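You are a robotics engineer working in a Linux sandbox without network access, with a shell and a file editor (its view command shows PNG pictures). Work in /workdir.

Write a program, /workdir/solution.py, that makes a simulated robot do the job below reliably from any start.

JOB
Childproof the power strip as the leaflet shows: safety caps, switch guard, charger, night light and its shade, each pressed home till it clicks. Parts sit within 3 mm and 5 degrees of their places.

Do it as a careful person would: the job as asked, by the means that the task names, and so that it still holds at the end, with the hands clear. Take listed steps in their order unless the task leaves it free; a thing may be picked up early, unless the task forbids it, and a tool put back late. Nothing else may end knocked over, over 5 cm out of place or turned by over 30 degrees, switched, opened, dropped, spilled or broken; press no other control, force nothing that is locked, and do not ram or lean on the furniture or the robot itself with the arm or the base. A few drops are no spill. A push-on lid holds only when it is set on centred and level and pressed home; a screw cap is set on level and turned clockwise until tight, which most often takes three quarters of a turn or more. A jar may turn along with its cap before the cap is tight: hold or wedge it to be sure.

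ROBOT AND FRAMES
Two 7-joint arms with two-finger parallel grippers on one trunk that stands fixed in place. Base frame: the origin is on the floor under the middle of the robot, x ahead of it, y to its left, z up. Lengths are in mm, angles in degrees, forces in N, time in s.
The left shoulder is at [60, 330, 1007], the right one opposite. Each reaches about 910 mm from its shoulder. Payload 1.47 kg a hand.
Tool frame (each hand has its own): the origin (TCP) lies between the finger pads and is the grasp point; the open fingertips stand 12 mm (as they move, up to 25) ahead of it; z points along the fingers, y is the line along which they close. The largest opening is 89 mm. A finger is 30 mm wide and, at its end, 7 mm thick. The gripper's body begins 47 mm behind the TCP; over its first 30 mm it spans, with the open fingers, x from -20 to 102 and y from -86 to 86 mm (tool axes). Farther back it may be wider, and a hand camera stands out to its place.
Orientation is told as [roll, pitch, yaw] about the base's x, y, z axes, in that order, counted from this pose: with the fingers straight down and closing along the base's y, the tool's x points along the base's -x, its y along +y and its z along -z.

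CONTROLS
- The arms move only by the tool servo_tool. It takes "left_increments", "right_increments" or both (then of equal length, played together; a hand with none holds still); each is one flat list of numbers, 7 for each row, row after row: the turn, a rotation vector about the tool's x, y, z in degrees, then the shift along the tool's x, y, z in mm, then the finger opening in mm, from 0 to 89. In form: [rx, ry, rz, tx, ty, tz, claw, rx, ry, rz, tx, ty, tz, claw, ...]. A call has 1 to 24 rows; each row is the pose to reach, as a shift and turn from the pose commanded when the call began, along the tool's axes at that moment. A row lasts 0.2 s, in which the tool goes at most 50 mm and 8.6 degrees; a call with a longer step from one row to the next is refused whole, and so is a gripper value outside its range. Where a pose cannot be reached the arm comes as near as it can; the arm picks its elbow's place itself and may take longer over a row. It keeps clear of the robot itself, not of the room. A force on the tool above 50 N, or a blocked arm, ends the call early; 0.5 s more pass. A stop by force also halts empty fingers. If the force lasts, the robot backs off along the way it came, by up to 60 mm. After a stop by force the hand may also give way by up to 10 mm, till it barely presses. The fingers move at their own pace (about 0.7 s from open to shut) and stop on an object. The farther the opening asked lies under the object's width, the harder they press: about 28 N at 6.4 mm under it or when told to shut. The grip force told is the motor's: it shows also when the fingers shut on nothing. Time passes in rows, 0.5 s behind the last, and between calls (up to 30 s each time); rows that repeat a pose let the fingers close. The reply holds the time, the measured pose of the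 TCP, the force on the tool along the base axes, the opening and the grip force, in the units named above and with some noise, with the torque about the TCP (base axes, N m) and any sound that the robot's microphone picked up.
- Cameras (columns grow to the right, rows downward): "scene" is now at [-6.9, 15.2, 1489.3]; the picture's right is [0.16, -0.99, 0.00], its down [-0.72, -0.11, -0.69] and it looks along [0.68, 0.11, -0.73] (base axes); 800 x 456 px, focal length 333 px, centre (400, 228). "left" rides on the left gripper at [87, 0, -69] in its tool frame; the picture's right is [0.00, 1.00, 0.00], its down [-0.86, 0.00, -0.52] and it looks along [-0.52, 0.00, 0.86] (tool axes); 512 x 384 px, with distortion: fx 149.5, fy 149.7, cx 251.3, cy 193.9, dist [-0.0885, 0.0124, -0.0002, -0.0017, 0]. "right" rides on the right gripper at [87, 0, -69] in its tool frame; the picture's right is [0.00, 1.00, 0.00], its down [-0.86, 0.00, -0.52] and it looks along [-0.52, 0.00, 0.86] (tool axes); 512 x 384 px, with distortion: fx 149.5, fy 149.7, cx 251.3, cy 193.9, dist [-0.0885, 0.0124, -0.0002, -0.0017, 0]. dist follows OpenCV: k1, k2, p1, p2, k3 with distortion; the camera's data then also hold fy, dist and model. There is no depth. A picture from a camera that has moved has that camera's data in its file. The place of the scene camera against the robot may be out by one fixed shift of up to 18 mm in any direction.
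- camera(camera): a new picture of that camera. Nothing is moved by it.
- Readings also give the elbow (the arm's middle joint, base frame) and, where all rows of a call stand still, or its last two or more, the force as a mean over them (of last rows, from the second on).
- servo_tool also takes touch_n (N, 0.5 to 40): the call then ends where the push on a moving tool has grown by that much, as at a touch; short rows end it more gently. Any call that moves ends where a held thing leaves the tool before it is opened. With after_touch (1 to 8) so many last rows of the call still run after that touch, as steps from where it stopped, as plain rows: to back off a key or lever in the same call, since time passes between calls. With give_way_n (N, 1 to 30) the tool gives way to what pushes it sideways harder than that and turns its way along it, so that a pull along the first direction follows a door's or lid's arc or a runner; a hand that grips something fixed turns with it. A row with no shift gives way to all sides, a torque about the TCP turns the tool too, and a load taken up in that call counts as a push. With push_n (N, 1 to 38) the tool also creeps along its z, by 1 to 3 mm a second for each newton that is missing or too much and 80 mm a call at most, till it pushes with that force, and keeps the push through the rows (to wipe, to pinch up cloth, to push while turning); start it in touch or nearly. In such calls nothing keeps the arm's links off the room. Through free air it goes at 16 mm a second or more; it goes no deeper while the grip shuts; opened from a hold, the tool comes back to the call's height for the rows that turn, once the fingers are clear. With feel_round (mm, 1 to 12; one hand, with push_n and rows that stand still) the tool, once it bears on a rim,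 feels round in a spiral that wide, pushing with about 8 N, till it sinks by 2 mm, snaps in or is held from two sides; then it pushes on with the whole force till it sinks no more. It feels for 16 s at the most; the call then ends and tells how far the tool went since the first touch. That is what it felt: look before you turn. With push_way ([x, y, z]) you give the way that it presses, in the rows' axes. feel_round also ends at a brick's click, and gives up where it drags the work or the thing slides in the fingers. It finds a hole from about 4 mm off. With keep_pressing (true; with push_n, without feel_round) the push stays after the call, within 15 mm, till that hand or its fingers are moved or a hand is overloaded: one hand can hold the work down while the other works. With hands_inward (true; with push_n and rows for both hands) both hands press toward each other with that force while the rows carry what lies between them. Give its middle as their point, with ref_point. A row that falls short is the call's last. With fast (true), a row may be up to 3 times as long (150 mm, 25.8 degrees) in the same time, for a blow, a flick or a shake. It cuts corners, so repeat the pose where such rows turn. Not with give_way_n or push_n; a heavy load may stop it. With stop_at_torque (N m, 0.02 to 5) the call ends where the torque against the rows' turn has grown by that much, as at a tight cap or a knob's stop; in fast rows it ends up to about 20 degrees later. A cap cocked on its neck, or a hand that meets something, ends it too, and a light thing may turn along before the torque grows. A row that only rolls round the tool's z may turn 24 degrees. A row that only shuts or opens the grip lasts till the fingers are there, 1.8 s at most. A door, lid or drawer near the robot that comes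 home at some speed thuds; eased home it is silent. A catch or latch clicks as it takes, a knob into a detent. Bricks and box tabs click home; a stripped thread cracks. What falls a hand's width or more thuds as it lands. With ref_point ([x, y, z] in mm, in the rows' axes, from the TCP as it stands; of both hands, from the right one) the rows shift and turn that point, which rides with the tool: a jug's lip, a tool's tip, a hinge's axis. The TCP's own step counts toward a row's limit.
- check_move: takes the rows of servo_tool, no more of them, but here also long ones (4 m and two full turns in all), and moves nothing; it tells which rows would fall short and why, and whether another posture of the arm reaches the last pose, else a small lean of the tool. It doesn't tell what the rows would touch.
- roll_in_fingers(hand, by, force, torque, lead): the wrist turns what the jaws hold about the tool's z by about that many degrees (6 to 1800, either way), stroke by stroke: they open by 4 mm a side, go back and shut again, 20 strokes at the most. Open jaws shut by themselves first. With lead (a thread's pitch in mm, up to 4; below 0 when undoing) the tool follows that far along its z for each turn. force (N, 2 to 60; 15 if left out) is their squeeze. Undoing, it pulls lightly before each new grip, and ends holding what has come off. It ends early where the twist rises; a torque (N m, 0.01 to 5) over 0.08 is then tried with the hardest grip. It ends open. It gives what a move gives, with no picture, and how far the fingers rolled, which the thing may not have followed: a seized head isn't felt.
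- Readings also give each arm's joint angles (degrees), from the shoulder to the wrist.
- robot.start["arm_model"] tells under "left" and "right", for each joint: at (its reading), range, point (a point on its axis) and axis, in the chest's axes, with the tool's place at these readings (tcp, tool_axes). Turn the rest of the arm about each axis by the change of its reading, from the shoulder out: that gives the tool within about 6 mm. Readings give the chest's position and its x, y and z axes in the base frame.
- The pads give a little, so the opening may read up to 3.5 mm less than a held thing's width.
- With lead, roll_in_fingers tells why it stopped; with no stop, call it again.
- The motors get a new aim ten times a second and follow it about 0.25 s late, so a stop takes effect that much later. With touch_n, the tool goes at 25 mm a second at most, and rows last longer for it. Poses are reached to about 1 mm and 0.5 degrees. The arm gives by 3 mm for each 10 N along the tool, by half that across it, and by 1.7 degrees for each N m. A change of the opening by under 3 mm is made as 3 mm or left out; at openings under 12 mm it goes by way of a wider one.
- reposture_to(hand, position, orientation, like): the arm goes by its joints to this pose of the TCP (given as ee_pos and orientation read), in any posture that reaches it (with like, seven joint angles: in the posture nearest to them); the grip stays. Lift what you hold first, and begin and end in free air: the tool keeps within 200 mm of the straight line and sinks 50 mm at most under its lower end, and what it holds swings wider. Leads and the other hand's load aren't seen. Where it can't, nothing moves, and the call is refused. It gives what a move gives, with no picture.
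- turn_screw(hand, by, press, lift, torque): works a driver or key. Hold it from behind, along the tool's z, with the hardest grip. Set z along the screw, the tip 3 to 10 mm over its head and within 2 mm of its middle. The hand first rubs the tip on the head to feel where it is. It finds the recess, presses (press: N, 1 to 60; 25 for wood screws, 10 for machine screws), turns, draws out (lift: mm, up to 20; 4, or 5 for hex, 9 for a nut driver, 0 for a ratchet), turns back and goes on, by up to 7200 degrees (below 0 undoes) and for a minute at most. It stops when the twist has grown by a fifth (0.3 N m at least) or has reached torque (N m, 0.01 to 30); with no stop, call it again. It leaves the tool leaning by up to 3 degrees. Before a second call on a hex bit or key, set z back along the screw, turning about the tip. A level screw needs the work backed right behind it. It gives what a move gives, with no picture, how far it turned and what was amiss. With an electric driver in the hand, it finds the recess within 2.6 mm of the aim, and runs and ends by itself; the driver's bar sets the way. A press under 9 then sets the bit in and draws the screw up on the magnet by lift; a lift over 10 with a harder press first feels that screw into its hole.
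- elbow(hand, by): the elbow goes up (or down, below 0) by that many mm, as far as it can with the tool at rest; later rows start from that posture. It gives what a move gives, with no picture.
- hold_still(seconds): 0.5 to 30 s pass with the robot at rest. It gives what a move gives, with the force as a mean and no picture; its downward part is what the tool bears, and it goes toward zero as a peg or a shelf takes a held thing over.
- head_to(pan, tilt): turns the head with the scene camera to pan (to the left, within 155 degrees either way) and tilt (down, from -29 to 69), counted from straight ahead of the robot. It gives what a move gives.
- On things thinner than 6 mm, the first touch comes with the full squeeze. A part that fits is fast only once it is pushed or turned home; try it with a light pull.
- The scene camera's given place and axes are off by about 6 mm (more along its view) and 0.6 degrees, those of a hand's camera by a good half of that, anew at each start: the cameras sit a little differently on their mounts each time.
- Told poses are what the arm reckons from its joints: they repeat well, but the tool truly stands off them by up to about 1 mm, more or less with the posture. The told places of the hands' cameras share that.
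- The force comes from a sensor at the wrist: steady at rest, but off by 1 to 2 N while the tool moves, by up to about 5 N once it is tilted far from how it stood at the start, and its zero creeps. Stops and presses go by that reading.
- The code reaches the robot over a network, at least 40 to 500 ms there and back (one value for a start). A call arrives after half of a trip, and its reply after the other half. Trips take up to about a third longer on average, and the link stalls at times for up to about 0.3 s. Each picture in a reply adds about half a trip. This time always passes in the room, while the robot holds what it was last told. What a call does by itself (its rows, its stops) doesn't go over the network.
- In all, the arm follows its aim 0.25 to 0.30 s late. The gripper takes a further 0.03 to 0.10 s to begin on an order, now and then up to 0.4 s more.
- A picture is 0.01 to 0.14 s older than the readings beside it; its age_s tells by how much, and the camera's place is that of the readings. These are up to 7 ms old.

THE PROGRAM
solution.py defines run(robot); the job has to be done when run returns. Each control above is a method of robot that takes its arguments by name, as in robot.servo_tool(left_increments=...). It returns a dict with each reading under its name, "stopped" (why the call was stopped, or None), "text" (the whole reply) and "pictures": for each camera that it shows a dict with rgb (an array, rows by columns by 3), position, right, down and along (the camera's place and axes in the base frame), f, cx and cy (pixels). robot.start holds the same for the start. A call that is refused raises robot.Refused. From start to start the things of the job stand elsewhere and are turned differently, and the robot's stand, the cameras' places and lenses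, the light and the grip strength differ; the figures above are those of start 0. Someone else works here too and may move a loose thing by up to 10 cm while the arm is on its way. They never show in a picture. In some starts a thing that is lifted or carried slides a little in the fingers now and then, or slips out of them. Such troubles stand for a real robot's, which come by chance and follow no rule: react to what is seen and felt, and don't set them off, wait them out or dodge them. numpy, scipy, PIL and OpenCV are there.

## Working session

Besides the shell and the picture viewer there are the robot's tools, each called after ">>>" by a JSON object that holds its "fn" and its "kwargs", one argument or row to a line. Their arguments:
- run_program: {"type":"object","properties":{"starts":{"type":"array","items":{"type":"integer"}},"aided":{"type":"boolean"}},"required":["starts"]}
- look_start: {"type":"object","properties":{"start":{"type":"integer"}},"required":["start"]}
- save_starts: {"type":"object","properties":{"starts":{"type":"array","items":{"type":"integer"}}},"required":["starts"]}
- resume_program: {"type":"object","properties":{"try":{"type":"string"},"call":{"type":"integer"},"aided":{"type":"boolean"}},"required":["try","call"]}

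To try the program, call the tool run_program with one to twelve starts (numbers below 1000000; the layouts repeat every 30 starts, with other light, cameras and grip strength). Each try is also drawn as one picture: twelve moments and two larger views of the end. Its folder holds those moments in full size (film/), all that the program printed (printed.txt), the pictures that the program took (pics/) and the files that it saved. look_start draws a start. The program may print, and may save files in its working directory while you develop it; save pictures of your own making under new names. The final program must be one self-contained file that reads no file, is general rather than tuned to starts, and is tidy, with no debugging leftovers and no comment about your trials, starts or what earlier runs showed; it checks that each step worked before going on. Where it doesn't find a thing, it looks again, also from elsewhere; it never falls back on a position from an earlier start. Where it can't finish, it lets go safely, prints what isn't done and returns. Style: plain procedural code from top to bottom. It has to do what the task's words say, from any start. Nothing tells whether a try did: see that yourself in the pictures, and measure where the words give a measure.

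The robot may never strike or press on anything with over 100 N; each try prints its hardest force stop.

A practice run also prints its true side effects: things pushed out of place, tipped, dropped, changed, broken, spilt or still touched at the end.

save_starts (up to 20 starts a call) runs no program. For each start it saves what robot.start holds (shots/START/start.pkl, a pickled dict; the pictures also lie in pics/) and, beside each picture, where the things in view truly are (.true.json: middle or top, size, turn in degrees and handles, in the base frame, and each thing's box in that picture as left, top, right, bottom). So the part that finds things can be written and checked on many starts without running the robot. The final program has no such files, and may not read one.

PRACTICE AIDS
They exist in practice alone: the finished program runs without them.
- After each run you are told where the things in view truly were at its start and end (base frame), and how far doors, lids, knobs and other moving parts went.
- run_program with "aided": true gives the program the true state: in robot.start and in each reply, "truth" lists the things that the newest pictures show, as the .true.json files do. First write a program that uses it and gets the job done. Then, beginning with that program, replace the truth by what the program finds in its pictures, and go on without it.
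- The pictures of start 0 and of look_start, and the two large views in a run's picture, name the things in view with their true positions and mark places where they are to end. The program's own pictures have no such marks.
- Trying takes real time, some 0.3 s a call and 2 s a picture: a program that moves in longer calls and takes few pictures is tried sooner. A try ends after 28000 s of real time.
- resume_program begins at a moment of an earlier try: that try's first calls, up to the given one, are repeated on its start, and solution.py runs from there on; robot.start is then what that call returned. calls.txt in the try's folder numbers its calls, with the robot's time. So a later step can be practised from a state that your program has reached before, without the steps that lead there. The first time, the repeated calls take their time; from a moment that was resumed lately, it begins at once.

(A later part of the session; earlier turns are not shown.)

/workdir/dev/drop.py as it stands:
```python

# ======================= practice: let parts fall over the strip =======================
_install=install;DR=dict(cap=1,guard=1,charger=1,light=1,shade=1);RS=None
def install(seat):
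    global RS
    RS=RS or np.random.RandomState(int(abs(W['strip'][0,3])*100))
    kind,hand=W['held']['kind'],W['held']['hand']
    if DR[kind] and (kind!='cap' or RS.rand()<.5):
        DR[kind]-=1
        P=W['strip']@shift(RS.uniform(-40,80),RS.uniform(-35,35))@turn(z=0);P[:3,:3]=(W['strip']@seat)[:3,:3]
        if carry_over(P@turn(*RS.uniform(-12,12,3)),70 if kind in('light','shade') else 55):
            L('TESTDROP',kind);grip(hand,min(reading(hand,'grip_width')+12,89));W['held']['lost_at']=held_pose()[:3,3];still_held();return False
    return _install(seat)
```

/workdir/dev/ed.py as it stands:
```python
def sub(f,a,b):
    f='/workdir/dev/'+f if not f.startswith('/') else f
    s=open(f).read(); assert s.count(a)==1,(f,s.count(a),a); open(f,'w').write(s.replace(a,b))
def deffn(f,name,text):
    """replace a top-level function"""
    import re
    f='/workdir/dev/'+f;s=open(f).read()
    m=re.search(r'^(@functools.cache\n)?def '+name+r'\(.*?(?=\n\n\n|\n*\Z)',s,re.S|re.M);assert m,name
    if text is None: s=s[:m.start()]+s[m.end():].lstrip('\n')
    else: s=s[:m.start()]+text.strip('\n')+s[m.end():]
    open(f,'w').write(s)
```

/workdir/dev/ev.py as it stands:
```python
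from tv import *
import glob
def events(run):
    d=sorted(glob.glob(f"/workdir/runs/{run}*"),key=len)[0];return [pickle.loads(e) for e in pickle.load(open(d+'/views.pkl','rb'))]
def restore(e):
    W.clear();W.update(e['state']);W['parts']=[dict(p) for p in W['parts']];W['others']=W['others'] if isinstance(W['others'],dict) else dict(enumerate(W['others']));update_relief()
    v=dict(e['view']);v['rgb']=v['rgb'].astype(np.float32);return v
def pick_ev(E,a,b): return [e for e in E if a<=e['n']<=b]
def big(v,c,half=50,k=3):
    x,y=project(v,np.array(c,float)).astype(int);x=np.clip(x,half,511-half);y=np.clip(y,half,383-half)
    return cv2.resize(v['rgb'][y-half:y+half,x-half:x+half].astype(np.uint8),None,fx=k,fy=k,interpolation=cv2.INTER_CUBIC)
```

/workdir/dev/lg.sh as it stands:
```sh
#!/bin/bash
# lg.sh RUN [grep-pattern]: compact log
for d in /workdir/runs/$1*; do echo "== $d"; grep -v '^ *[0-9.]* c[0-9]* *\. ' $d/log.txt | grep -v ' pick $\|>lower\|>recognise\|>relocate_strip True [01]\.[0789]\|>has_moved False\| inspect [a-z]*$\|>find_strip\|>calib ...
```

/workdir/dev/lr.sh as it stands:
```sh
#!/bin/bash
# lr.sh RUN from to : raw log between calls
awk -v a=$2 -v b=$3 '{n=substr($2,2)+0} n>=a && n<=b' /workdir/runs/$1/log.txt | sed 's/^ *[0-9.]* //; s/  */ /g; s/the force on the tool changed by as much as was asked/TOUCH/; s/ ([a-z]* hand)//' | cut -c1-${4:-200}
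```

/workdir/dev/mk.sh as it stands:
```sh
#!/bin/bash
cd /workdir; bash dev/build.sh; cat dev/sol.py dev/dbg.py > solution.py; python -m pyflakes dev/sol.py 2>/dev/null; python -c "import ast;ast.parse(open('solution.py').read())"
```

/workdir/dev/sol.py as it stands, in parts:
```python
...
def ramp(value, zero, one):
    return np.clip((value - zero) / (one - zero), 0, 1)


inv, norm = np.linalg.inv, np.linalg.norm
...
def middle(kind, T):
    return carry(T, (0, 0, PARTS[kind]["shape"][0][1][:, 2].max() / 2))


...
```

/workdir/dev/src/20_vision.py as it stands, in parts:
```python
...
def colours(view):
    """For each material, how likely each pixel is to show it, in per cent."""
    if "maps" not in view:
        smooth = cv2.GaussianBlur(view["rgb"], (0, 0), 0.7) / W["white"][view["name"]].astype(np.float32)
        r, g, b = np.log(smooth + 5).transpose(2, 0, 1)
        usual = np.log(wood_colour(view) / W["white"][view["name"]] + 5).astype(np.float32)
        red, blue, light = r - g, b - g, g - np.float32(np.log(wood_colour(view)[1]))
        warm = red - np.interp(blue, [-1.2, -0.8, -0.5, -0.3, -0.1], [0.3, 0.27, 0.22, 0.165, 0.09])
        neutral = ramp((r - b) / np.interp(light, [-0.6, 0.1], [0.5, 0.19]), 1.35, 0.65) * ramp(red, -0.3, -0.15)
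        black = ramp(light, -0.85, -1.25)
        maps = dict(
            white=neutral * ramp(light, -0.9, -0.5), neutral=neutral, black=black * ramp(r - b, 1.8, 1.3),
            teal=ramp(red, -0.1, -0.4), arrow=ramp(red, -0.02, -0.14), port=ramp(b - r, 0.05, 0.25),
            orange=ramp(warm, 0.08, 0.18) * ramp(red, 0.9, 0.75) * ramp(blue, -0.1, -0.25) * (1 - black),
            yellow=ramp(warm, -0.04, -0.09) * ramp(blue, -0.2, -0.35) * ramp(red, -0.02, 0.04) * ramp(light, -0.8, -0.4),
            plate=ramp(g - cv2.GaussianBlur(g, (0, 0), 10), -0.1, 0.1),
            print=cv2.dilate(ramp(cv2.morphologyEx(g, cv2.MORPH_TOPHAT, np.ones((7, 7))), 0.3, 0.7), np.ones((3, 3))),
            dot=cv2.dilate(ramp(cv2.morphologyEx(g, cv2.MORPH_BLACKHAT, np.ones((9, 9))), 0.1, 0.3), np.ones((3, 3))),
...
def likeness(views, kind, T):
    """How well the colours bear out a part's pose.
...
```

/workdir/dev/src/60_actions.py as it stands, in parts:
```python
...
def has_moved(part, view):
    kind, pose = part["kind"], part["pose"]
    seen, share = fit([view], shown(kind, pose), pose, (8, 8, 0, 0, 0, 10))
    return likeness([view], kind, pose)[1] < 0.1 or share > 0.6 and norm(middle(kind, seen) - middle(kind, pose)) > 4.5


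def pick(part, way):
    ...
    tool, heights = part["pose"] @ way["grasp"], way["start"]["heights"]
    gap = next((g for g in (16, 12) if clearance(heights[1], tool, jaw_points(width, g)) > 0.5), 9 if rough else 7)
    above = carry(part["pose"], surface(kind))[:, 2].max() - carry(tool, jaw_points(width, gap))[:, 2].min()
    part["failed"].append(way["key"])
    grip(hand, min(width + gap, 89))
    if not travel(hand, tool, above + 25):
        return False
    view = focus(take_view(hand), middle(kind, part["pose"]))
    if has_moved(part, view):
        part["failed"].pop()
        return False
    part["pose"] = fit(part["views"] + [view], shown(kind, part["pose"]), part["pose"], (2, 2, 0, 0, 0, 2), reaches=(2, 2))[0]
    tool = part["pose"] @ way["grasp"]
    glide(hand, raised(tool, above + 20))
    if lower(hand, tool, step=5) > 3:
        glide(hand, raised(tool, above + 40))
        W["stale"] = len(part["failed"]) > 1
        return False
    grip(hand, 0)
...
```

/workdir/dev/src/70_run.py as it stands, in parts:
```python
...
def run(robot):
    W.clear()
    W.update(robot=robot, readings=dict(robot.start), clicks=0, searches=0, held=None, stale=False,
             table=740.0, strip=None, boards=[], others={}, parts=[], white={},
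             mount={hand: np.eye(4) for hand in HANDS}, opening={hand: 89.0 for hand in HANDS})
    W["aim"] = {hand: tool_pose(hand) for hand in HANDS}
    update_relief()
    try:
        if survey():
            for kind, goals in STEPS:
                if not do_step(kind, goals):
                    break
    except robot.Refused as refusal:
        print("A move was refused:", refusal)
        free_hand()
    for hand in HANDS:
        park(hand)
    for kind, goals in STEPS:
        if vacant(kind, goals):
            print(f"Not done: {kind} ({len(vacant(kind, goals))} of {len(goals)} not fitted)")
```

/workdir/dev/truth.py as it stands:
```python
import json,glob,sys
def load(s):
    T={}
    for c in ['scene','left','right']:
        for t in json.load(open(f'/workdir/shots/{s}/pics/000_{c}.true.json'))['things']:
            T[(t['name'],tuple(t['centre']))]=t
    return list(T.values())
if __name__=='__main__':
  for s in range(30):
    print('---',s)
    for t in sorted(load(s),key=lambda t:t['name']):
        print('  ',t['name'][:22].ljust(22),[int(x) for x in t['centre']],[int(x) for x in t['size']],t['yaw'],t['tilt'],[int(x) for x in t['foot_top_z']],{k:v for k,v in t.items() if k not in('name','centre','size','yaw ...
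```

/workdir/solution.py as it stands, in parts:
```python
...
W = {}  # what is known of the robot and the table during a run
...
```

```bash
cd /workdir/dev; cat sv.py | head -40; (python reg.py 02[2-4] > /tmp/reg_before.txt 2>&1; python sv.py 023 024 > /tmp/sv_before.txt 2>&1); tail -5 /tmp/reg_before.txt; tail -25 /tmp/sv_before.txt | cut -c1-200
```

```text
# offline survey regression from the pictures of runs:  sv.py RUNGLOB
from tv import *
import json,os,re,resource
from PIL import Image
from multiprocessing import Pool
from truth import load as tl
CAM=np.eye(4);CAM[:3]=np.array([[0,1,0],[-.857,0,-.515],[-.515,0,.857],[87,0,-69]]).T
def views_of(d,a,b):
    V=[]
    for f in sorted(glob.glob(d+'/pics/*.json')):
        m=re.match(r'(\d+)_(left|right)\.json',os.path.basename(f))
        if m and a<=int(m[1])<=b:
            p=json.load(open(f));p['rgb']=np.array(Image.open(f[:-4]+'png').convert('RGB'));T=np.eye(4);T[:3]=np.array([p[k] for k in('right','down','along','position')]).T
            V.append(make_view(m[2],p,T@inv(CAM),89.))
    return V
def work(d):
    s=int(d.split('start')[1]);n=int(re.search(r'c(\d+) +>find_strip',open(d+'/log.txt').read())[1]);m=int(re.search(r'c(\d+) +>calibrate',open(d+'/log.txt').read())[1])
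    W.clear();W.update(searches=0,held=None,stale=False,table=740.0,strip=None,boards=[],others={},parts=[],white={},mount={h:np.eye(4) for h in HANDS});update_relief()
    S=views_of(d,1,n);sol.sweep=lambda *a:list(S);sol.view_strip=lambda:views_of(d,n+1,m);sol.search=lambda:None;t0=time.time()
    sol.survey();T=tl(s%30);o=[]
    for p in W['parts']:
        k=p['kind'];c=carry(p['pose'],(0,0,CZ[k]));e=min([norm(c-t['centre']) for t in T if t['name'].endswith(k)]+[999])
        if e>5 or p['quality']<.7:o.append('%s q%.2f%s'%(k[:3],p['quality'],'' if e<3 else ' e%d'%e if e<30 else ' FALSE@%d,%d'%tuple(c[:2])))
    if len(W['parts'])<8:o.append('ONLY %d'%len(W['parts']))
    for t in T:
        if 'bin' in t['name']:
            B=W['others'].get('bin',(0,np.eye(4)))[1];e=norm(B[:2,3]-t['centre'][:2]);a=(np.degrees(np.arctan2(B[1,0],B[0,0]))-t['yaw'])%180-90
            if e>5 or abs(a)>3:o.append('BIN e%d a%d'%(e,a))
        if 'board' in t['name']:
            e=min([norm(B[:2,3]-t['centre'][:2]) for B in W['boards']]+[999])
            if e>2.5:o.append('BOARD e%d'%e)
    pts=table_points(4,740.);tot=0;wt=1e-4
    for v in S:
        px=project(v,pts);w=sample(v['clear'],px,cv2.INTER_NEAREST)*(200/norm(pts-eye(v)[:3,3],axis=2))**6
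        tot=tot+w[...,None]*sample(v['rgb'],px);wt=wt+w
    im=(tot/wt[...,None]).astype(np.uint8).copy();cv2.drawContours(im,cv2.findContours(W['top'][::2,::2].copy(),0,1)[0],-1,(255,0,255),1)
    for sh,B in W['others'].values(): cv2.polylines(im,[cv2.convexHull((cells(carry(B,sh[0][1]))/2).astype(np.int32))],True,(0,255,255))
    return f"{os.path.basename(d)} {time.time()-t0:.0f}s {resource.getrusage(0).ru_maxrss//1024}MB "+' | '.join(o),np.rot90(im[::-1],1)
if __name__=='__main__':
    ds=[d for r in sys.argv[1:] for d in sorted(glob.glob(f'/workdir/runs/{r}*'))];R=[]
cap 156 bad 7 q 0.82 err 1.24
guard 36 bad 2 q 0.92 err 1.19
charger 45 bad 1 q 0.71 err 0.96
light 48 bad 2 q 0.78 err 1.03
shade 29 bad 1 q 0.91 err 1.64
023_start104 17s 223MB cap q0.70 e6
023_start105 15s 224MB 
023_start107 21s 224MB cha q1.03 e20
023_start110 20s 224MB 
023_start113 12s 224MB 
023_start117 18s 224MB 
023_start119 13s 225MB 
023_start91 21s 226MB cap q0.54 e3
023_start92 13s 225MB 
023_start93 13s 225MB 
024_start101 19s 226MB cha q1.05 e19 | cap q0.85 e5
024_start106 16s 226MB cap q0.69 e3
024_start108 13s 226MB 
024_start109 19s 226MB cap q0.84 e18
024_start111 24s 226MB cap q0.87 e6 | BOARD e2
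024_start112 18s 226MB 
024_start114 15s 226MB 
024_start116 13s 226MB 
024_start95 17s 227MB 
024_start99 20s 226MB 
```

```bash
cd /workdir/dev; python - <<'E'
from ed import *
sub('src/20_vision.py','''        neutral = ramp((r - b) / np.interp(light, [-0.6, 0.1], [0.5, 0.19]), 1.35, 0.65) * ramp(red, -0.3, -0.15)
''','''        tinge = np.interp(light, [-0.6, 0.1, 0.5], [0.52, 0.235, 0.14]) * (max(usual[0] - usual[2], 0.2) / 0.6) ** 0.4
        neutral = ramp((r - b) / tinge, 1.35, 0.65) * ramp(red, -0.3, -0.15)
''')
sub('src/60_actions.py','''    return likeness([view], kind, pose)[1] < 0.1 or share > 0.6 and norm(middle(kind, seen) - middle(kind, pose)) > 4.5
''','''    if share > 0.6:
        return norm(middle(kind, seen) - middle(kind, pose)) > 4.5
    return likeness([view], kind, pose)[1] < 0.1
''')
E
bash mk.sh; (python reg.py 02[2-4] > /tmp/reg_after.txt 2>&1; python sv.py 023 024 > /tmp/sv_after.txt 2>&1); grep -v "^BAD" /tmp/reg_after.txt | cut -c1-120; diff <(grep ^BAD /tmp/reg_before.txt | cut -d' ' -f2) <(grep ^BAD /tmp/reg_after.txt | cut -d' ' -f2); tail -25 /tmp/sv_after.txt | cut -c1-200
```

```text
    022_start67:176-178 charger n2 [-0.4  1.  -0.1] tilt 90/90 dy -39 q 0.43 lead 120
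    022_start68:174-177 charger n2 [-0.4  0.1 -0.2] tilt 90/90 dy -0 q 0.88 lead 53
    023_start91:239-241 light n2 [-0.5 -0.4 -0. ] tilt 90/90 dy 0 q 0.85 lead 30
    023_start93:159-170 charger n4 [-0.4 -0.8 -0.1] tilt 77/78 dy 5 q 0.61 lead 42
cap 156 bad 6 q 0.83 err 1.24
guard 36 bad 2 q 0.92 err 1.19
charger 45 bad 1 q 0.72 err 0.95
light 48 bad 2 q 0.78 err 1.04
shade 29 bad 1 q 0.91 err 1.64
11d10
< 023_start117:152-154
023_start104 15s 226MB 
023_start105 15s 224MB 
023_start107 20s 225MB cha q1.03 e20
023_start110 20s 227MB 
023_start113 11s 227MB 
023_start117 17s 227MB 
023_start119 12s 227MB 
023_start91 20s 227MB cap q0.54 e3
023_start92 13s 228MB 
023_start93 12s 228MB 
024_start101 18s 227MB cha q1.06 e19 | cap q0.86 e5
024_start106 14s 228MB 
024_start108 12s 227MB 
024_start109 17s 228MB cap q1.00 e6
024_start111 23s 227MB BOARD e2
024_start112 18s 229MB 
024_start114 13s 227MB 
024_start116 12s 229MB 
024_start95 16s 227MB 
024_start99 20s 229MB 
```

```bash
cd /workdir/dev; python - <<'E'
from ed import *
sub('src/60_actions.py','''    if has_moved(part, view):
        part["failed"].pop()
''','''    if has_moved(part, view) and norm(part["pose"][:3, 3] - W["missed"]) > 4:
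        W["missed"] = part["pose"][:3, 3]  # if the part is found there again, it hasn't moved after all
        part["failed"].pop()
''')
sub('src/70_run.py','held=None, stale=False,\n             table=740.0,','held=None, stale=False,\n             missed=np.zeros(3), table=740.0,')
E
bash mk.sh; cat drop.py >> ../solution.py; tail -22 src/70_run.py | head -8
```

```text
def run(robot):
    W.clear()
    W.update(robot=robot, readings=dict(robot.start), clicks=0, searches=0, held=None, stale=False,
             missed=np.zeros(3), table=740.0, strip=None, boards=[], others={}, parts=[], white={},
             mount={hand: np.eye(4) for hand in HANDS}, opening={hand: 89.0 for hand in HANDS})
    W["aim"] = {hand: tool_pose(hand) for hand in HANDS}
```

>>> {"fn": "run_program", "kwargs": {
  "starts": [99,36,44,47,121,130,135,147],
  "aided": true
}}

```text
start 99: the program ran to its end; ended at 848 s after 508 calls; force stops 0; side effects: none; picture: runs/025_start99/film.png
truly, at the start (base frame, mm): power strip middle [580.0, 98.0, 767.0], turned 162.0 degrees; outlet safety cap middle [549.0, 364.0, 761.0], turned -85.0 degrees; outlet safety cap middle [722.0, 451.0, 752.0], turned -97.0 degrees; outlet safety cap middle [561.0, -317.0, 752.0], turned -62.0 degrees; outlet safety cap middle [489.0, -255.0, 752.0], turned -111.0 degrees; switch guard middle [720.0, -214.0, 775.0], turned -72.0 degrees; wall charger middle [671.0, -123.0, 777.0], turned -78.0 degrees; plug-in night light middle [669.0, 365.0, 775.0], turned -92.0 degrees; night light shade middle [710.0, 271.0, 782.0], turned -89.0 degrees; left plug parts board middle [625.0, 320.0, 753.0], turned -89.0 degrees; right plug parts board middle [630.0, -172.0, 753.0], turned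 -84.0 degrees
truly, at the end (base frame, mm): power strip middle [579.0, 98.0, 767.0], turned 163.0 degrees; outlet safety cap middle [511.0, 155.0, 782.0], turned 163.0 degrees; outlet safety cap middle [618.0, 121.0, 782.0], turned 163.0 degrees; outlet safety cap middle [544.0, 74.0, 782.0], turned 163.0 degrees; outlet safety cap middle [565.0, 138.0, 782.0], turned 163.0 degrees; switch guard middle [661.0, 73.0, 795.0], turned -17.0 degrees; wall charger middle [491.0, 90.0, 797.0], turned 163.0 degrees; plug-in night light middle [598.0, 57.0, 795.0], turned 163.0 degrees; night light shade middle [598.0, 57.0, 827.0], turned 98.0 degrees; left plug parts board middle [625.0, 320.0, 753.0], turned -89.0 degrees
calls 508 pics 101 cpu 121 fitted 8

start 36: the program ran to its end; ended at 1139 s after 711 calls; force stops 0; side effects: none; picture: runs/025_start36/film.png
truly, at the start (base frame, mm): power strip middle [602.0, 55.0, 767.0], turned -160.0 degrees; outlet safety cap middle [577.0, 334.0, 761.0], turned -83.0 degrees; outlet safety cap middle [466.0, 215.0, 752.0], turned 87.0 degrees; outlet safety cap middle [549.0, -156.0, 761.0], turned -90.0 degrees; outlet safety cap middle [602.0, -242.0, 761.0], turned -173.0 degrees; switch guard middle [717.0, -238.0, 775.0], turned -73.0 degrees; wall charger middle [669.0, -146.0, 777.0], turned -79.0 degrees; plug-in night light middle [558.0, 446.0, 761.0], turned 95.0 degrees; night light shade middle [742.0, 248.0, 782.0], turned -87.0 degrees; left plug parts board middle [655.0, 293.0, 753.0], turned -87.0 degrees
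truly, at the end (base frame, mm): power strip middle [602.0, 55.0, 767.0], turned -160.0 degrees; outlet safety cap middle [566.0, 78.0, 782.0], turned -160.0 degrees; outlet safety cap middle [618.0, 97.0, 782.0], turned -160.0 degrees; outlet safety cap middle [513.0, 59.0, 782.0], turned -160.0 degrees; outlet safety cap middle [589.0, 14.0, 782.0], turned -160.0 degrees; switch guard middle [682.0, 84.0, 795.0], turned 20.0 degrees; wall charger middle [537.0, -5.0, 797.0], turned -160.0 degrees; plug-in night light middle [642.0, 33.0, 796.0], turned -160.0 degrees; night light shade middle [575.0, 334.0, 779.0], turned -170.0 degrees
Not done: shade (1 of 1 not fitted)
calls 711 pics 112 cpu 116 fitted 7

start 44: the program ran to its end; ended at 719 s after 436 calls; force stops 0; side effects: none; picture: runs/025_start44/film.png
truly, at the start (base frame, mm): power strip middle [633.0, -50.0, 767.0], turned 167.0 degrees; outlet safety cap middle [479.0, 148.0, 752.0], turned -6.0 degrees; outlet safety cap middle [610.0, 168.0, 761.0], turned -2.0 degrees; outlet safety cap middle [522.0, -398.0, 752.0], turned -159.0 degrees; outlet safety cap middle [585.0, -326.0, 761.0], turned 177.0 degrees; switch guard middle [699.0, -341.0, 775.0], turned -83.0 degrees; wall charger middle [667.0, -243.0, 777.0], turned -89.0 degrees; plug-in night light middle [601.0, 378.0, 761.0], turned -84.0 degrees; night light shade middle [724.0, 154.0, 782.0], turned -95.0 degrees; right plug parts board middle [618.0, -284.0, 753.0], turned -95.0 degrees; left plug parts board middle [643.0, 211.0, 753.0], turned -95.0 degrees
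truly, at the end (base frame, mm): power strip middle [633.0, -52.0, 767.0], turned 168.0 degrees; outlet safety cap middle [615.0, -13.0, 781.0], turned 168.0 degrees; outlet safety cap middle [560.0, -2.0, 782.0], turned 168.0 degrees; outlet safety cap middle [669.0, -25.0, 782.0], turned 168.0 degrees; outlet safety cap middle [600.0, -80.0, 782.0], turned 168.0 degrees; switch guard middle [716.0, -70.0, 795.0], turned -12.0 degrees; wall charger middle [546.0, -68.0, 797.0], turned 168.0 degrees; plug-in night light middle [655.0, -92.0, 795.0], turned 168.0 degrees; night light shade middle [655.0, -92.0, 827.0], turned 117.0 degrees; right plug parts board middle [618.0, -284.0, 753.0], turned -95.0 degrees
calls 436 pics 79 cpu 70 fitted 8

start 47: the program ran to its end; ended at 1226 s after 659 calls; force stops 0; side effects: strip charger on the floor; picture: runs/025_start47/film.png
truly, at the start (base frame, mm): power strip middle [624.0, 72.0, 767.0], turned -5.0 degrees; outlet safety cap middle [553.0, 349.0, 761.0], turned -92.0 degrees; outlet safety cap middle [588.0, 255.0, 761.0], turned -3.0 degrees; outlet safety cap middle [548.0, -300.0, 752.0], turned 47.0 degrees; outlet safety cap middle [476.0, -170.0, 752.0], turned 154.0 degrees; switch guard middle [707.0, -242.0, 775.0], turned -87.0 degrees; wall charger middle [683.0, -142.0, 777.0], turned -93.0 degrees; plug-in night light middle [672.0, 336.0, 775.0], turned -99.0 degrees; night light shade middle [701.0, 237.0, 782.0], turned -96.0 degrees; left plug parts board middle [623.0, 296.0, 753.0], turned -96.0 degrees; right plug parts board middle [632.0, -179.0, 753.0], turned -99.0 degrees
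truly, at the end (base frame, mm): power strip middle [624.0, 72.0, 767.0], turned -5.0 degrees; outlet safety cap middle [591.0, 40.0, 782.0], turned -5.0 degrees; outlet safety cap middle [653.0, 103.0, 782.0], turned -5.0 degrees; outlet safety cap middle [647.0, 35.0, 782.0], turned -5.0 degrees; outlet safety cap middle [702.0, 30.0, 781.0], turned -5.0 degrees; switch guard middle [539.0, 79.0, 795.0], turned -5.0 degrees; wall charger middle [26.0, 450.0, 19.0], turned 140.0 degrees; plug-in night light middle [672.0, 336.0, 775.0], turned -99.0 degrees; night light shade middle [701.0, 237.0, 782.0], turned -96.0 degrees; left plug parts board middle [623.0, 296.0, 753.0], turned -96.0 degrees
Not done: charger (1 of 1 not fitted)
Not done: light (1 of 1 not fitted)
Not done: shade (1 of 1 not fitted)
calls 659 pics 203 cpu 184 fitted 5

start 121: the program ran to its end; ended at 1227 s after 765 calls; force stops 0; side effects: none; picture: runs/025_start121/film.png
truly, at the start (base frame, mm): power strip middle [686.0, 132.0, 767.0], turned -175.0 degrees; outlet safety cap middle [694.0, 492.0, 752.0], turned -104.0 degrees; outlet safety cap middle [534.0, 306.0, 753.0], turned -92.0 degrees; outlet safety cap middle [579.0, -85.0, 761.0], turned -94.0 degrees; outlet safety cap middle [555.0, -10.0, 752.0], turned 41.0 degrees; switch guard middle [741.0, -178.0, 775.0], turned -77.0 degrees; wall charger middle [699.0, -83.0, 777.0], turned -83.0 degrees; plug-in night light middle [788.0, 497.0, 761.0], turned -80.0 degrees; night light shade middle [779.0, 315.0, 782.0], turned -90.0 degrees; right plug parts board middle [655.0, -129.0, 753.0], turned -89.0 degrees
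truly, at the end (base frame, mm): power strip middle [686.0, 132.0, 767.0], turned -175.0 degrees; outlet safety cap middle [713.0, 168.0, 782.0], turned -175.0 degrees; outlet safety cap middle [657.0, 164.0, 782.0], turned -175.0 degrees; outlet safety cap middle [601.0, 159.0, 782.0], turned -175.0 degrees; outlet safety cap middle [663.0, 96.0, 782.0], turned -175.0 degrees; switch guard middle [771.0, 139.0, 795.0], turned 5.0 degrees; wall charger middle [607.0, 91.0, 797.0], turned -175.0 degrees; plug-in night light middle [719.0, 101.0, 796.0], turned -175.0 degrees; night light shade middle [617.0, 413.0, 780.0], turned -44.0 degrees
Not done: shade (1 of 1 not fitted)
calls 765 pics 131 cpu 130 fitted 7

start 130: the program ran to its end; ended at 712 s after 456 calls; force stops 0; side effects: none; picture: runs/025_start130/film.png
truly, at the start (base frame, mm): power strip middle [586.0, 35.0, 767.0], turned 180.0 degrees; outlet safety cap middle [532.0, 282.0, 761.0], turned -66.0 degrees; outlet safety cap middle [605.0, 213.0, 761.0], turned 23.0 degrees; outlet safety cap middle [489.0, -234.0, 752.0], turned -119.0 degrees; outlet safety cap middle [632.0, -335.0, 761.0], turned -171.0 degrees; switch guard middle [747.0, -326.0, 775.0], turned -71.0 degrees; wall charger middle [610.0, -140.0, 759.0], turned -141.0 degrees; plug-in night light middle [645.0, 323.0, 775.0], turned -73.0 degrees; night light shade middle [715.0, 248.0, 782.0], turned -70.0 degrees; left plug parts board middle [618.0, 266.0, 753.0], turned -70.0 degrees; right plug parts board middle [657.0, -286.0, 753.0], turned -83.0 degrees
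truly, at the end (base frame, mm): power strip middle [586.0, 35.0, 767.0], turned 180.0 degrees; outlet safety cap middle [504.0, 69.0, 782.0], turned 180.0 degrees; outlet safety cap middle [560.0, 1.0, 782.0], turned 180.0 degrees; outlet safety cap middle [616.0, 69.0, 782.0], turned 180.0 degrees; outlet safety cap middle [560.0, 69.0, 781.0], turned 180.0 degrees; switch guard middle [671.0, 35.0, 795.0], turned 0.0 degrees; wall charger middle [504.0, 1.0, 797.0], turned 180.0 degrees; plug-in night light middle [616.0, 1.0, 796.0], turned 180.0 degrees; night light shade middle [616.0, 1.0, 827.0], turned 28.0 degrees
calls 456 pics 84 cpu 84 fitted 8

start 135: the program ran to its end; ended at 847 s after 567 calls; force stops 0; side effects: none; picture: runs/025_start135/film.png
truly, at the start (base frame, mm): power strip middle [602.0, 60.0, 767.0], turned -148.0 degrees; outlet safety cap middle [637.0, 463.0, 752.0], turned -116.0 degrees; outlet safety cap middle [493.0, 286.0, 761.0], turned 24.0 degrees; outlet safety cap middle [534.0, -141.0, 761.0], turned -94.0 degrees; outlet safety cap middle [581.0, -230.0, 761.0], turned -177.0 degrees; switch guard middle [696.0, -232.0, 775.0], turned -77.0 degrees; wall charger middle [654.0, -138.0, 777.0], turned -83.0 degrees; plug-in night light middle [680.0, 377.0, 775.0], turned -96.0 degrees; night light shade middle [715.0, 280.0, 782.0], turned -93.0 degrees; right plug parts board middle [610.0, -184.0, 753.0], turned -89.0 degrees; left plug parts board middle [633.0, 334.0, 753.0], turned -93.0 degrees
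truly, at the end (base frame, mm): power strip middle [602.0, 60.0, 767.0], turned -148.0 degrees; outlet safety cap middle [610.0, 104.0, 782.0], turned -148.0 degrees; outlet safety cap middle [562.0, 75.0, 782.0], turned -148.0 degrees; outlet safety cap middle [598.0, 17.0, 782.0], turned -148.0 degrees; outlet safety cap middle [514.0, 46.0, 782.0], turned -148.0 degrees; switch guard middle [674.0, 105.0, 795.0], turned -148.0 degrees; wall charger middle [550.0, -12.0, 797.0], turned -148.0 degrees; plug-in night light middle [645.0, 47.0, 796.0], turned -148.0 degrees; night light shade middle [645.0, 47.0, 827.0], turned -73.0 degrees; left plug parts board middle [633.0, 334.0, 753.0], turned -93.0 degrees
calls 567 pics 117 cpu 87 fitted 8

start 147: the program ran to its end; ended at 999 s after 610 calls; force stops 0; side effects: none; picture: runs/025_start147/film.png
truly, at the start (base frame, mm): power strip middle [611.0, -8.0, 767.0], turned -6.0 degrees; outlet safety cap middle [465.0, 371.0, 752.0], turned 76.0 degrees; outlet safety cap middle [615.0, 242.0, 761.0], turned 11.0 degrees; outlet safety cap middle [491.0, -110.0, 752.0], turned -1.0 degrees; outlet safety cap middle [639.0, -341.0, 752.0], turned -101.0 degrees; switch guard middle [729.0, -260.0, 775.0], turned -75.0 degrees; wall charger middle [684.0, -167.0, 777.0], turned -81.0 degrees; plug-in night light middle [677.0, 341.0, 775.0], turned -85.0 degrees; night light shade middle [730.0, 253.0, 782.0], turned -82.0 degrees; left plug parts board middle [638.0, 290.0, 753.0], turned -82.0 degrees
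truly, at the end (base frame, mm): power strip middle [611.0, -8.0, 767.0], turned -6.0 degrees; outlet safety cap middle [641.0, 23.0, 782.0], turned -6.0 degrees; outlet safety cap middle [577.0, -39.0, 782.0], turned -6.0 degrees; outlet safety cap middle [633.0, -45.0, 782.0], turned -6.0 degrees; outlet safety cap middle [689.0, -51.0, 782.0], turned -6.0 degrees; switch guard middle [527.0, 1.0, 795.0], turned 174.0 degrees; wall charger middle [696.0, 16.0, 797.0], turned -6.0 degrees; plug-in night light middle [585.0, 29.0, 795.0], turned -6.0 degrees; night light shade middle [585.0, 29.0, 827.0], turned -162.0 degrees
calls 610 pics 120 cpu 104 fitted 8
```

```bash
cd /workdir/dev; grep -n "TESTDROP" ../runs/025_start47/log.txt ../runs/025_start36/log.txt ../runs/025_start121/log.txt | cut -c1-120; bash lg.sh 025_start47 170 | awk '/TESTDROP charger/{f=1} f' | head -70
```

```text
../runs/025_start47/log.txt:54: 192.4 c91 TESTDROP cap
../runs/025_start47/log.txt:180: 465.6 c251 TESTDROP charger
../runs/025_start36/log.txt:84: 215.5 c134 TESTDROP cap
../runs/025_start36/log.txt:113: 278.3 c174 TESTDROP guard
../runs/025_start36/log.txt:162: 368.3 c241 TESTDROP charger
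../runs/025_start36/log.txt:219: 501.8 c320 TESTDROP light
../runs/025_start36/log.txt:259: 586.6 c373 TESTDROP shade
../runs/025_start121/log.txt:20:  97.6 c49 TESTDROP cap
../runs/025_start121/log.txt:142: 360.1 c217 TESTDROP guard
../runs/025_start121/log.txt:264: 613.9 c385 TESTDROP light
../runs/025_start121/log.txt:295: 685.5 c432 TESTDROP shade
c251 TESTDROP charger
c254 >still_held DROPPED
c266 >inspect True charger@[709.1 168.7 760.2] y106 t90 ERR[ -1.9 9.7 -10.8] dy93 dt-90 q0.40 sure False views 4
c266 >plan NONE
c266 >plan_shunt BED left cost -1.6 lean 0>0 w40 to [548.2 511.6 759. ]
c275 >pick True charger@[708.8 168.8 760.2] y106 t90 ERR[ -2.2 9.8 -10.8] dy93 dt-90 w 38.1
c275 put_down 
c287 >inspect True charger@[527.7 506.7 770.9] y-75 t180 ERR[ 0.7 0.7 -0.1] dy-0 dt0 q0.79 sure True views 2
c287 >plan NONE
c287 >plan_shunt BED left cost 1.7 lean 30>60 w40 to [513.5 604.3 759. ]
c296 >pick True charger@[527.8 506.6 770.9] y-76 t180 ERR[ 0.8 0.6 -0.1] dy-1 dt0 w 40.0
c296 put_down 
c307 >inspect True charger@[510.7 594.2 758.7] y-112 t90 ERR[ 0.7 0.2 -0.3] dy-6 dt0 q0.70 sure True views 2
c307 >plan GOAL left cost 5.5 lean 60>30 w40 to [709.2 98.4 786.4]
c317 >pick True charger@[510.7 594.4 758.7] y-112 t90 ERR[ 0.7 0.4 -0.3] dy-6 dt0 w 40.0
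c317 install [82. 34. 0.]
c319 REFUSED reposture_to it found no way there; nothing moved
c321 >swing no way left [700.8 99.2 870.4]
c321 >swing no way left [700.8 99.2 870.4]
c321 >travel FAILED left [700.8 99.2 825.4] at [532.6 502.9 869.6]
c323 >still_held DROPPED
c323 >install False
c326 >find_parts ['charger']
c326 >inspect False charger@[552. 533.8 770.5] y0 t0 ERR[526. 83.8 751.5] dy-140 dt-90 q0.70 sure True views 2
c326 search 
c352 >find_parts ['charger', '0.70 charger@[ 708.9 -633. 775.9] y134 t102']
c355 >find_parts ['charger']
c355 >inspect False charger@[ 708.9 -633. 775.9] y134 t102 ERR[ 682.9 -1083. 756.9] dy-6 dt12 q0.70 sure None views 0
c355 search 
c382 >find_parts ['charger']
c382 search 
c401 >find_parts ['charger']
c401 search 
c428 >find_parts ['charger', '0.63 charger@[ 709.6 -633.3 759. ] y-28 t90']
c431 >find_parts ['charger', '0.33 charger@[ 812.6 -661.8 760. ] y139 t90']
c433 >find_parts ['charger']
c433 >inspect False charger@[ 812.6 -661.8 760. ] y139 t90 ERR[ 786.6 -1111.8 741. ] dy-1 dt0 q0.33 sure None views 0
c433 search 
c460 >find_parts ['charger']
c460 search 
c479 >find_parts ['charger']
c479 search 
c506 >find_parts ['charger', '0.59 charger@[ 707.9 -634.7 760. ] y60 t90']
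c509 >find_parts ['charger']
c509 >inspect False charger@[ 707.9 -634.7 760. ] y60 t90 ERR[ 681.9 -1084.7 741. ] dy-80 dt0 q0.59 sure None views 0
c509 search 
c536 >find_parts ['charger']
c536 search 
c555 >find_parts ['charger']
c555 search 
c582 >find_parts ['charger', '0.68 charger@[ 715.6 -633.6 760. ] y-164 t90']
c585 >find_parts ['charger']
c585 >inspect False charger@[ 715.6 -633.6 760. ] y-164 t90 ERR[ 689.6 -1083.6 741. ] dy56 dt0 q0.68 sure None views 0
c585 search 
c612 >find_parts ['charger']
c612 search 
c631 >find_parts ['charger']
c631 search 
c658 >find_parts ['charger', '0.66 charger@[ 709. -632.9 760. ] y66 t90']
```

```bash
cd /workdir/dev; for s in 36 121; do echo == $s; bash lg.sh 025_start$s 130 | awk '/TESTDROP shade/{f=1} f' | grep "inspect\|plan_shunt\|plan [GS]\|pick\|thud\|DROP" | cut -c1-120 | head -48; done
```

```text
== 36
c373 TESTDROP shade
c376 >still_held DROPPED
c381 >inspect True shade@[599.3 66.1 807.2] y-146 t125 ERR[ 0.3 1.1 -0.8] dy-0 dt0 q0.74 sure True views 2
c381 >plan_shunt BED left cost 0.3 lean 15>15 w43 to [593.8 336.1 785.3]
c390 >pick True shade@[599.2 66.3 807.2] y-146 t125 ERR[ 0.2 1.3 -0.8] dy-0 dt0 w 41.4
c401 >inspect True shade@[576.4 333.6 777.4] y-69 t163 ERR[ 0.4 -0.4 -0.6] dy0 dt-2 q0.89 sure True views 2
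c401 >plan_shunt BED left cost 1.7 lean 30>45 w42 to [592.8 340.4 784.2]
c409 >pick True shade@[576.6 333.5 777.4] y-69 t163 ERR[ 0.6 -0.5 -0.6] dy0 dt-2 w 41.4
c420 >inspect True shade@[576.7 332.9 776.2] y6 t167 ERR[ 0.7 -0.1 -1.8] dy0 dt3 q0.85 sure True views 2
c420 >plan_shunt BED left cost 1.5 lean 45>30 w42 to [593.6 337.3 784.5]
c428 >pick True shade@[576.4 332.9 776.2] y6 t167 ERR[ 0.4 -0.1 -1.8] dy0 dt3 w 41.0
c447 >inspect True shade@[576.3 333.5 777.7] y-59 t163 ERR[ 0.3 -0.5 -0.3] dy0 dt-1 q0.94 sure True views 2
c447 >plan_shunt BED left cost 1.6 lean 30>45 w42 to [593.6 337.7 784. ]
c457 >pick True shade@[576.2 333.4 777.7] y-59 t163 ERR[ 0.2 -0.6 -0.3] dy-0 dt-1 w 41.0
c469 >inspect True shade@[574.3 333.8 778.3] y-89 t138 ERR[-0.7 -0.2 0.3] dy-0 dt-1 q0.84 sure True views 2
c469 >plan_shunt BED left cost 0.5 lean 30>15 w43 to [593.9 335. 784.8]
c478 >pick True shade@[574.2 333.9 778.3] y-89 t138 ERR[-0.8 -0.1 0.3] dy-0 dt-1 w 42.2
c489 >inspect True shade@[573. 334. 779.4] y-86 t137 ERR[-2. 0. 1.4] dy-0 dt-7 q0.87 sure True views 2
c489 >plan_shunt BED left cost 0.6 lean 15>30 w42 to [593.8 333.3 784.6]
c498 >pick True shade@[573. 334. 779.4] y-86 t137 ERR[-2. -0. 1.4] dy-0 dt-7 w 41.4
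c509 >inspect True shade@[575.6 334.3 777. ] y-107 t159 ERR[-0.4 -0.7 -1. ] dy-0 dt-3 q0.88 sure True views 2
c509 >plan_shunt BED left cost 1.9 lean 30>30 w42 to [593.7 334.2 786.1]
c518 >pick True shade@[575.6 334.4 777. ] y-107 t159 ERR[-0.4 -0.6 -1. ] dy0 dt-3 w 42.2
c531 >inspect True shade@[571.3 334.3 779.5] y-91 t137 ERR[-4.7 -0.7 1.5] dy-0 dt-25 q0.76 sure True views 2
c531 >plan_shunt BED left cost 0.5 lean 15>30 w42 to [593.7 336.8 784.5]
c540 >pick True shade@[571.3 334.3 779.5] y-91 t137 ERR[-4.7 -0.7 1.5] dy-0 dt-25 w 40.3
c552 >inspect True shade@[575.2 335.6 777.4] y-136 t151 ERR[-0.8 -0.4 -0.6] dy0 dt-14 q0.84 sure True views 2
c552 >plan_shunt BED left cost 0.3 lean 30>30 w42 to [593.5 338. 784.1]
c561 >pick True shade@[575.2 335.6 777.4] y-136 t151 ERR[-0.8 -0.4 -0.6] dy-0 dt-14 w 41.4
c572 >inspect True shade@[576.1 334. 777.5] y-100 t159 ERR[ 0.1 0. -0.5] dy-0 dt2 q0.87 sure True views 2
c572 >plan_shunt BED left cost 0.9 lean 30>30 w42 to [593.4 331.5 785.8]
c581 >pick True shade@[575.9 334. 777.5] y-100 t159 ERR[-0.1 -0. -0.5] dy0 dt2 w 42.2
c593 >inspect True shade@[574. 335.3 778. ] y-96 t135 ERR[ 0. 0.3 -1. ] dy-0 dt3 q0.81 sure True views 2
c593 >plan_shunt BED left cost 0.2 lean 15>30 w42 to [593.9 334.3 784. ]
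c602 >pick True shade@[573.7 335.3 778. ] y-97 t135 ERR[-0.3 0.3 -1. ] dy0 dt3 w 40.7
c613 >inspect True shade@[573.2 334.4 778.6] y-90 t137 ERR[-0.8 0.4 0.6] dy-0 dt-3 q0.91 sure True views 2
c613 >plan_shunt BED left cost 0.5 lean 30>15 w43 to [593.9 335.1 784.6]
c622 >pick True shade@[573.2 334.4 778.6] y-90 t137 ERR[-0.8 0.4 0.6] dy-0 dt-3 w 41.4
c634 >inspect True shade@[573.1 335.1 779.4] y-92 t138 ERR[-1.9 0.1 1.4] dy-0 dt-7 q0.89 sure True views 2
c634 >plan_shunt BED left cost 0.6 lean 30>15 w43 to [593.8 333.2 784.8]
c643 >pick True shade@[573.2 335.1 779.4] y-92 t138 ERR[-1.8 0.1 1.4] dy-0 dt-7 w 41.0
c655 >inspect True shade@[573.7 334.3 778.2] y-87 t137 ERR[-0.3 -0.7 0.2] dy-0 dt0 q0.91 sure True views 2
c655 >plan_shunt BED left cost 0.2 lean 15>30 w42 to [593.9 335.2 784.8]
c664 >pick True shade@[573.6 334.4 778.2] y-87 t137 ERR[-0.4 -0.6 0.2] dy-0 dt0 w 41.0
c676 >inspect True shade@[571.9 334. 780.2] y-82 t135 ERR[-4.1 -1. 2.2] dy-0 dt-24 q0.74 sure True views 2
c676 >plan_shunt BED left cost 0.3 lean 30>15 w43 to [593.8 336.2 784.3]
c685 >pick True shade@[571.7 333.9 780.2] y-82 t135 ERR[-4.3 -1.1 2.2] dy-0 dt-24 w 42.2
c696 >inspect True shade@[576.4 334.3 777.6] y-55 t163 ERR[ 0.4 0.3 -0.4] dy0 dt1 q0.87 sure True views 2
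== 121
c432 TESTDROP shade
c435 >still_held DROPPED
c442 >inspect True shade@[678.6 128.6 807.6] y7 t90 ERR[-1.4 -0.4 0.6] dy-0 dt-10 q0.76 sure True views 2
c442 >plan_shunt BED left cost -1.0 lean 0>0 w42 to [635.6 413.1 784.2]
c450 >pick True shade@[678.7 128.6 807.6] y7 t90 ERR[-1.3 -0.4 0.6] dy-0 dt-10 w 42.8
c461 >inspect True shade@[615.4 412. 778.6] y-91 t139 ERR[-1.6 1. 0.6] dy0 dt-2 q0.86 sure True views 2
c461 >plan_shunt BED left cost 0.6 lean 15>30 w42 to [635.7 410.9 785.2]
c470 >pick True shade@[615.4 411.9 778.6] y-91 t139 ERR[-1.6 0.9 0.6] dy-0 dt-2 w 41.2
c481 >inspect True shade@[615.5 412.3 778.9] y-86 t136 ERR[-1.5 0.3 0.9] dy0 dt-1 q0.87 sure True views 2
c481 >plan_shunt BED left cost 0.4 lean 15>30 w42 to [635.7 410.5 784.3]
c490 >pick True shade@[615.5 412.2 778.9] y-86 t136 ERR[-1.5 0.2 0.9] dy-0 dt-1 w 41.6
c493 >still_held DROPPED
c499 >inspect True shade@[621.4 412.3 777.2] y92 t154 ERR[ 0.4 0.3 -0.8] dy-0 dt-3 q0.76 sure True views 2
c499 >plan_shunt BED left cost 1.1 lean 30>30 w43 to [635.7 411.4 785.2]
c507 >pick True shade@[621.6 412.2 777.2] y91 t154 ERR[ 0.6 0.2 -0.8] dy0 dt-3 w 41.6
c518 >inspect True shade@[619.6 412.2 775.9] y47 t172 ERR[-0.4 0.2 -1.1] dy-0 dt-5 q0.84 sure True views 2
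c518 >plan_shunt BED left cost 2.7 lean 30>45 w42 to [626.9 425.7 786. ]
c527 >pick True shade@[619.8 412.1 775.9] y47 t172 ERR[-0.2 0.1 -1.1] dy-0 dt-5 w 42.0
c540 >inspect True shade@[617.5 410.4 777.9] y-47 t134 ERR[-0.5 0.4 -1.1] dy0 dt1 q0.70 sure True views 2
c540 >plan_shunt BED left cost 0.3 lean 15>30 w42 to [635.7 409.8 784.1]
c549 >pick True shade@[617.3 409.9 777.9] y-45 t134 ERR[-0.7 -0.1 -1.1] dy-0 dt1 w 41.6
c561 >inspect True shade@[614. 413.4 780.5] y-90 t137 ERR[-3. 1.4 2.5] dy0 dt-15 q0.83 sure True views 2
c561 >plan_shunt BED left cost 0.4 lean 30>15 w43 to [635.7 411.6 784.6]
c570 >pick True shade@[614. 413.3 780.5] y-89 t137 ERR[-3. 1.3 2.5] dy-0 dt-15 w 42.8
c582 >inspect True shade@[617.3 413.5 778.3] y-62 t159 ERR[-0.7 1.5 0.3] dy-0 dt-0 q0.92 sure True views 2
c582 >plan_shunt BED left cost 1.2 lean 30>30 w42 to [635.5 410.7 785.8]
c591 >pick True shade@[617.3 413.5 778.3] y-62 t159 ERR[-0.7 1.5 0.3] dy-0 dt-0 w 42.4
c602 >inspect True shade@[616.1 413.9 778.2] y-96 t139 ERR[-0.9 0.9 0.2] dy-0 dt-1 q0.85 sure True views 2
c602 >plan_shunt BED left cost 0.8 lean 15>30 w42 to [635.7 411.9 784.9]
c611 >pick True shade@[616. 413.8 778.2] y-96 t139 ERR[-1. 0.8 0.2] dy-0 dt-1 w 42.0
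c623 >inspect True shade@[613.8 413.8 780.4] y-88 t137 ERR[-3.2 0.8 2.4] dy0 dt-15 q0.94 sure True views 2
c623 >plan_shunt BED left cost 0.4 lean 30>15 w43 to [635.7 411.7 784.7]
c632 >pick True shade@[613.9 413.8 780.4] y-87 t137 ERR[-3.1 0.8 2.4] dy-0 dt-15 w 42.0
c644 >inspect True shade@[616.1 414. 778.3] y-89 t139 ERR[-0.9 1. 0.3] dy-0 dt-0 q0.91 sure True views 2
c644 >plan_shunt BED left cost 0.6 lean 30>15 w43 to [635.7 411.8 785.1]
c653 >pick True shade@[616.1 414. 778.3] y-89 t139 ERR[-0.9 1. 0.3] dy-0 dt-0 w 41.2
c665 >inspect True shade@[616.4 414.3 778.1] y-92 t140 ERR[-0.6 1.3 0.1] dy0 dt1 q0.74 sure True views 2
c665 >plan_shunt BED left cost 0.8 lean 30>15 w43 to [635.7 410.4 785.2]
c674 >pick True shade@[616.1 414.5 778.1] y-94 t140 ERR[-0.9 1.5 0.1] dy0 dt1 w 41.2
c686 >inspect True shade@[615.5 414.1 779. ] y-94 t138 ERR[-1.5 1.1 0. ] dy0 dt-1 q0.88 sure True views 2
c686 >plan_shunt BED left cost 0.7 lean 15>30 w42 to [635. 416. 784.8]
c695 >pick True shade@[615.4 414.2 779. ] y-94 t138 ERR[-1.6 1.2 0. ] dy0 dt-1 w 41.2
c706 >inspect True shade@[615.7 411.9 778.9] y-58 t133 ERR[-2.3 -0.1 0.9] dy0 dt-9 q0.76 sure True views 2
c706 >plan_shunt BED left cost 0.6 lean 15>30 w42 to [635.6 409.5 784. ]
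c715 >pick True shade@[615.6 411.8 778.9] y-57 t133 ERR[-2.4 -0.2 0.9] dy-0 dt-9 w 41.2
c728 >inspect True shade@[616.5 414.2 778.2] y-90 t136 ERR[-0.5 1.2 0.2] dy-0 dt-0 q0.84 sure True views 2
c728 >plan_shunt BED left cost 0.2 lean 15>30 w43 to [635.7 411.1 784.4]
c737 >pick True shade@[616.3 414.1 778.2] y-90 t136 ERR[-0.7 1.1 0.2] dy-0 dt-0 w 41.6
```

```bash
cd /workdir/dev; bash lr.sh 025_start47 316 324 220; for r in 023_start110:230:240 024_start108:228:244 024_start114:220:232; do IFS=: read a b c <<<$r; echo; bash lr.sh $a $b $c 170 | grep -v "recognise\|>lower"; done; python - <<'E'
from ev import *
for r in ['025_start47','024_start108','024_start114','024_start99','023_start110']:
    restore(events(r)[-1]);p=cv2.findNonZero(W['top'])[:,0]*2+[360,-760];print(r,cv2.minAreaRect(p.astype(np.float32)))
E
```

```text
c317 >pick True charger@[510.7 594.4 758.7] y-112 t90 ERR[ 0.7 0.4 -0.3] dy-6 dt0 w 40.0
c317 install [82. 34. 0.]
c319 REFUSED reposture_to it found no way there; nothing moved
c321 . repos l {} [532.6, 502.9, 869.6] [-37.0, 38.9, -160.9] F [-0.6 -0.6 0.2] w 0.0 stopped: the held thing left the tool 
c321 >swing no way left [700.8 99.2 870.4]
c321 >swing no way left [700.8 99.2 870.4]
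c321 >travel FAILED left [700.8 99.2 825.4] at [532.6 502.9 869.6]
c322 . servo l {} [532.4, 503.4, 869.9] [-37.0, 38.9, -160.8] F [-0.7 -0.4 0.2] w 28.0 thud 
c323 >still_held DROPPED
c323 >install False
c323 inspect charger

c232 >pick True charger@[ 622.6 -296.2 759.4] y-178 t90 ERR[-0.4 0.8 0.4] dy44 dt0 w 38.0
c232 put_down 
c233 . servo r {} [637.7, -296.1, 866.0] [-0.2, -30.1, -177.5] F [-0.5 -0.1 -0.5] w 0.0 1: the held thing left the tool 
c238 >still_held DROPPED
c238 inspect charger

c229 >pick True light@[865.1 329. 760.9] y-110 t90 ERR[-0.9 -0. -0.1] dy-0 dt0 w 55.2
c229 put_down 
c230 REFUSED reposture_to it found no way there; nothing moved
c231 . repos l {} [842.5, 371.9, 816.8] [12.8, -19.0, -63.2] F [-0.6 -0.1 0.4] w 0.0 stopped: the held thing left the tool 
c231 >swing no way left [565.5 521.5 819.8]
c231 >travel FAILED left [565.5 521.5 769.8] at [842.5 371.9 816.8]
c233 >still_held DROPPED
c233 inspect light
c236 >find_parts ['light', '0.94 light@[810.1 454.8 758.7] y108 t92']
c240 >inspect True light@[810.1 451.3 761. ] y95 t90 ERR[-0.9 0.3 -0. ] dy-1 dt0 q0.73 sure True views 2
c240 >plan NONE
c240 >plan_shunt BED left cost -0.4 lean 15>15 w55 to [573.9 435.1 761. ]
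c240 pick 
c244 >has_moved True like -1.00 share 0.00
c244 >pick False light@[810.1 451.3 761. ] y95 t90 ERR[-70.9 25.3 -0. ] dy0 dt0 w 70.8
c244 inspect light

c220 . servo l {'touch_n': 4} [569.9, 447.0, 776.0] [0.1, 14.9, 98.6] F [ 0. -0.1 0.2] w 60.2 
c223 >pick True light@[569.9 445.3 765.2] y99 t135 ERR[-0.1 -0.7 0.2] dy1 dt0 w 44.2
c223 put_down 
c224 . repos l {} [549.4, 471.8, 820.9] [-0.3, -30.1, -171.4] F [0.2 0. 0.5] w 0.0 stopped: the held thing left the tool 
c224 >swing no way left [549. 471.4 820.1]
c226 >still_held DROPPED
c226 inspect light
c230 >find_parts ['light', '1.25 light@[668.8 515.6 766.4] y152 t135']
025_start47 ((765.0, 0.0), (1328.0, 666.0), 90.0)
024_start108 ((794.0, -14.0), (1324.0, 608.0), 90.0)
024_start114 ((768.9999389648438, -9.00006103515625), (657.9998779296875, 1309.999755859375), 0.0)
024_start99 ((766.9999389648438, 67.99993896484375), (661.9998779296875, 1263.999755859375), -0.0)
023_start110 ((770.0, 68.0), (1256.0, 656.0), 90.0)
```

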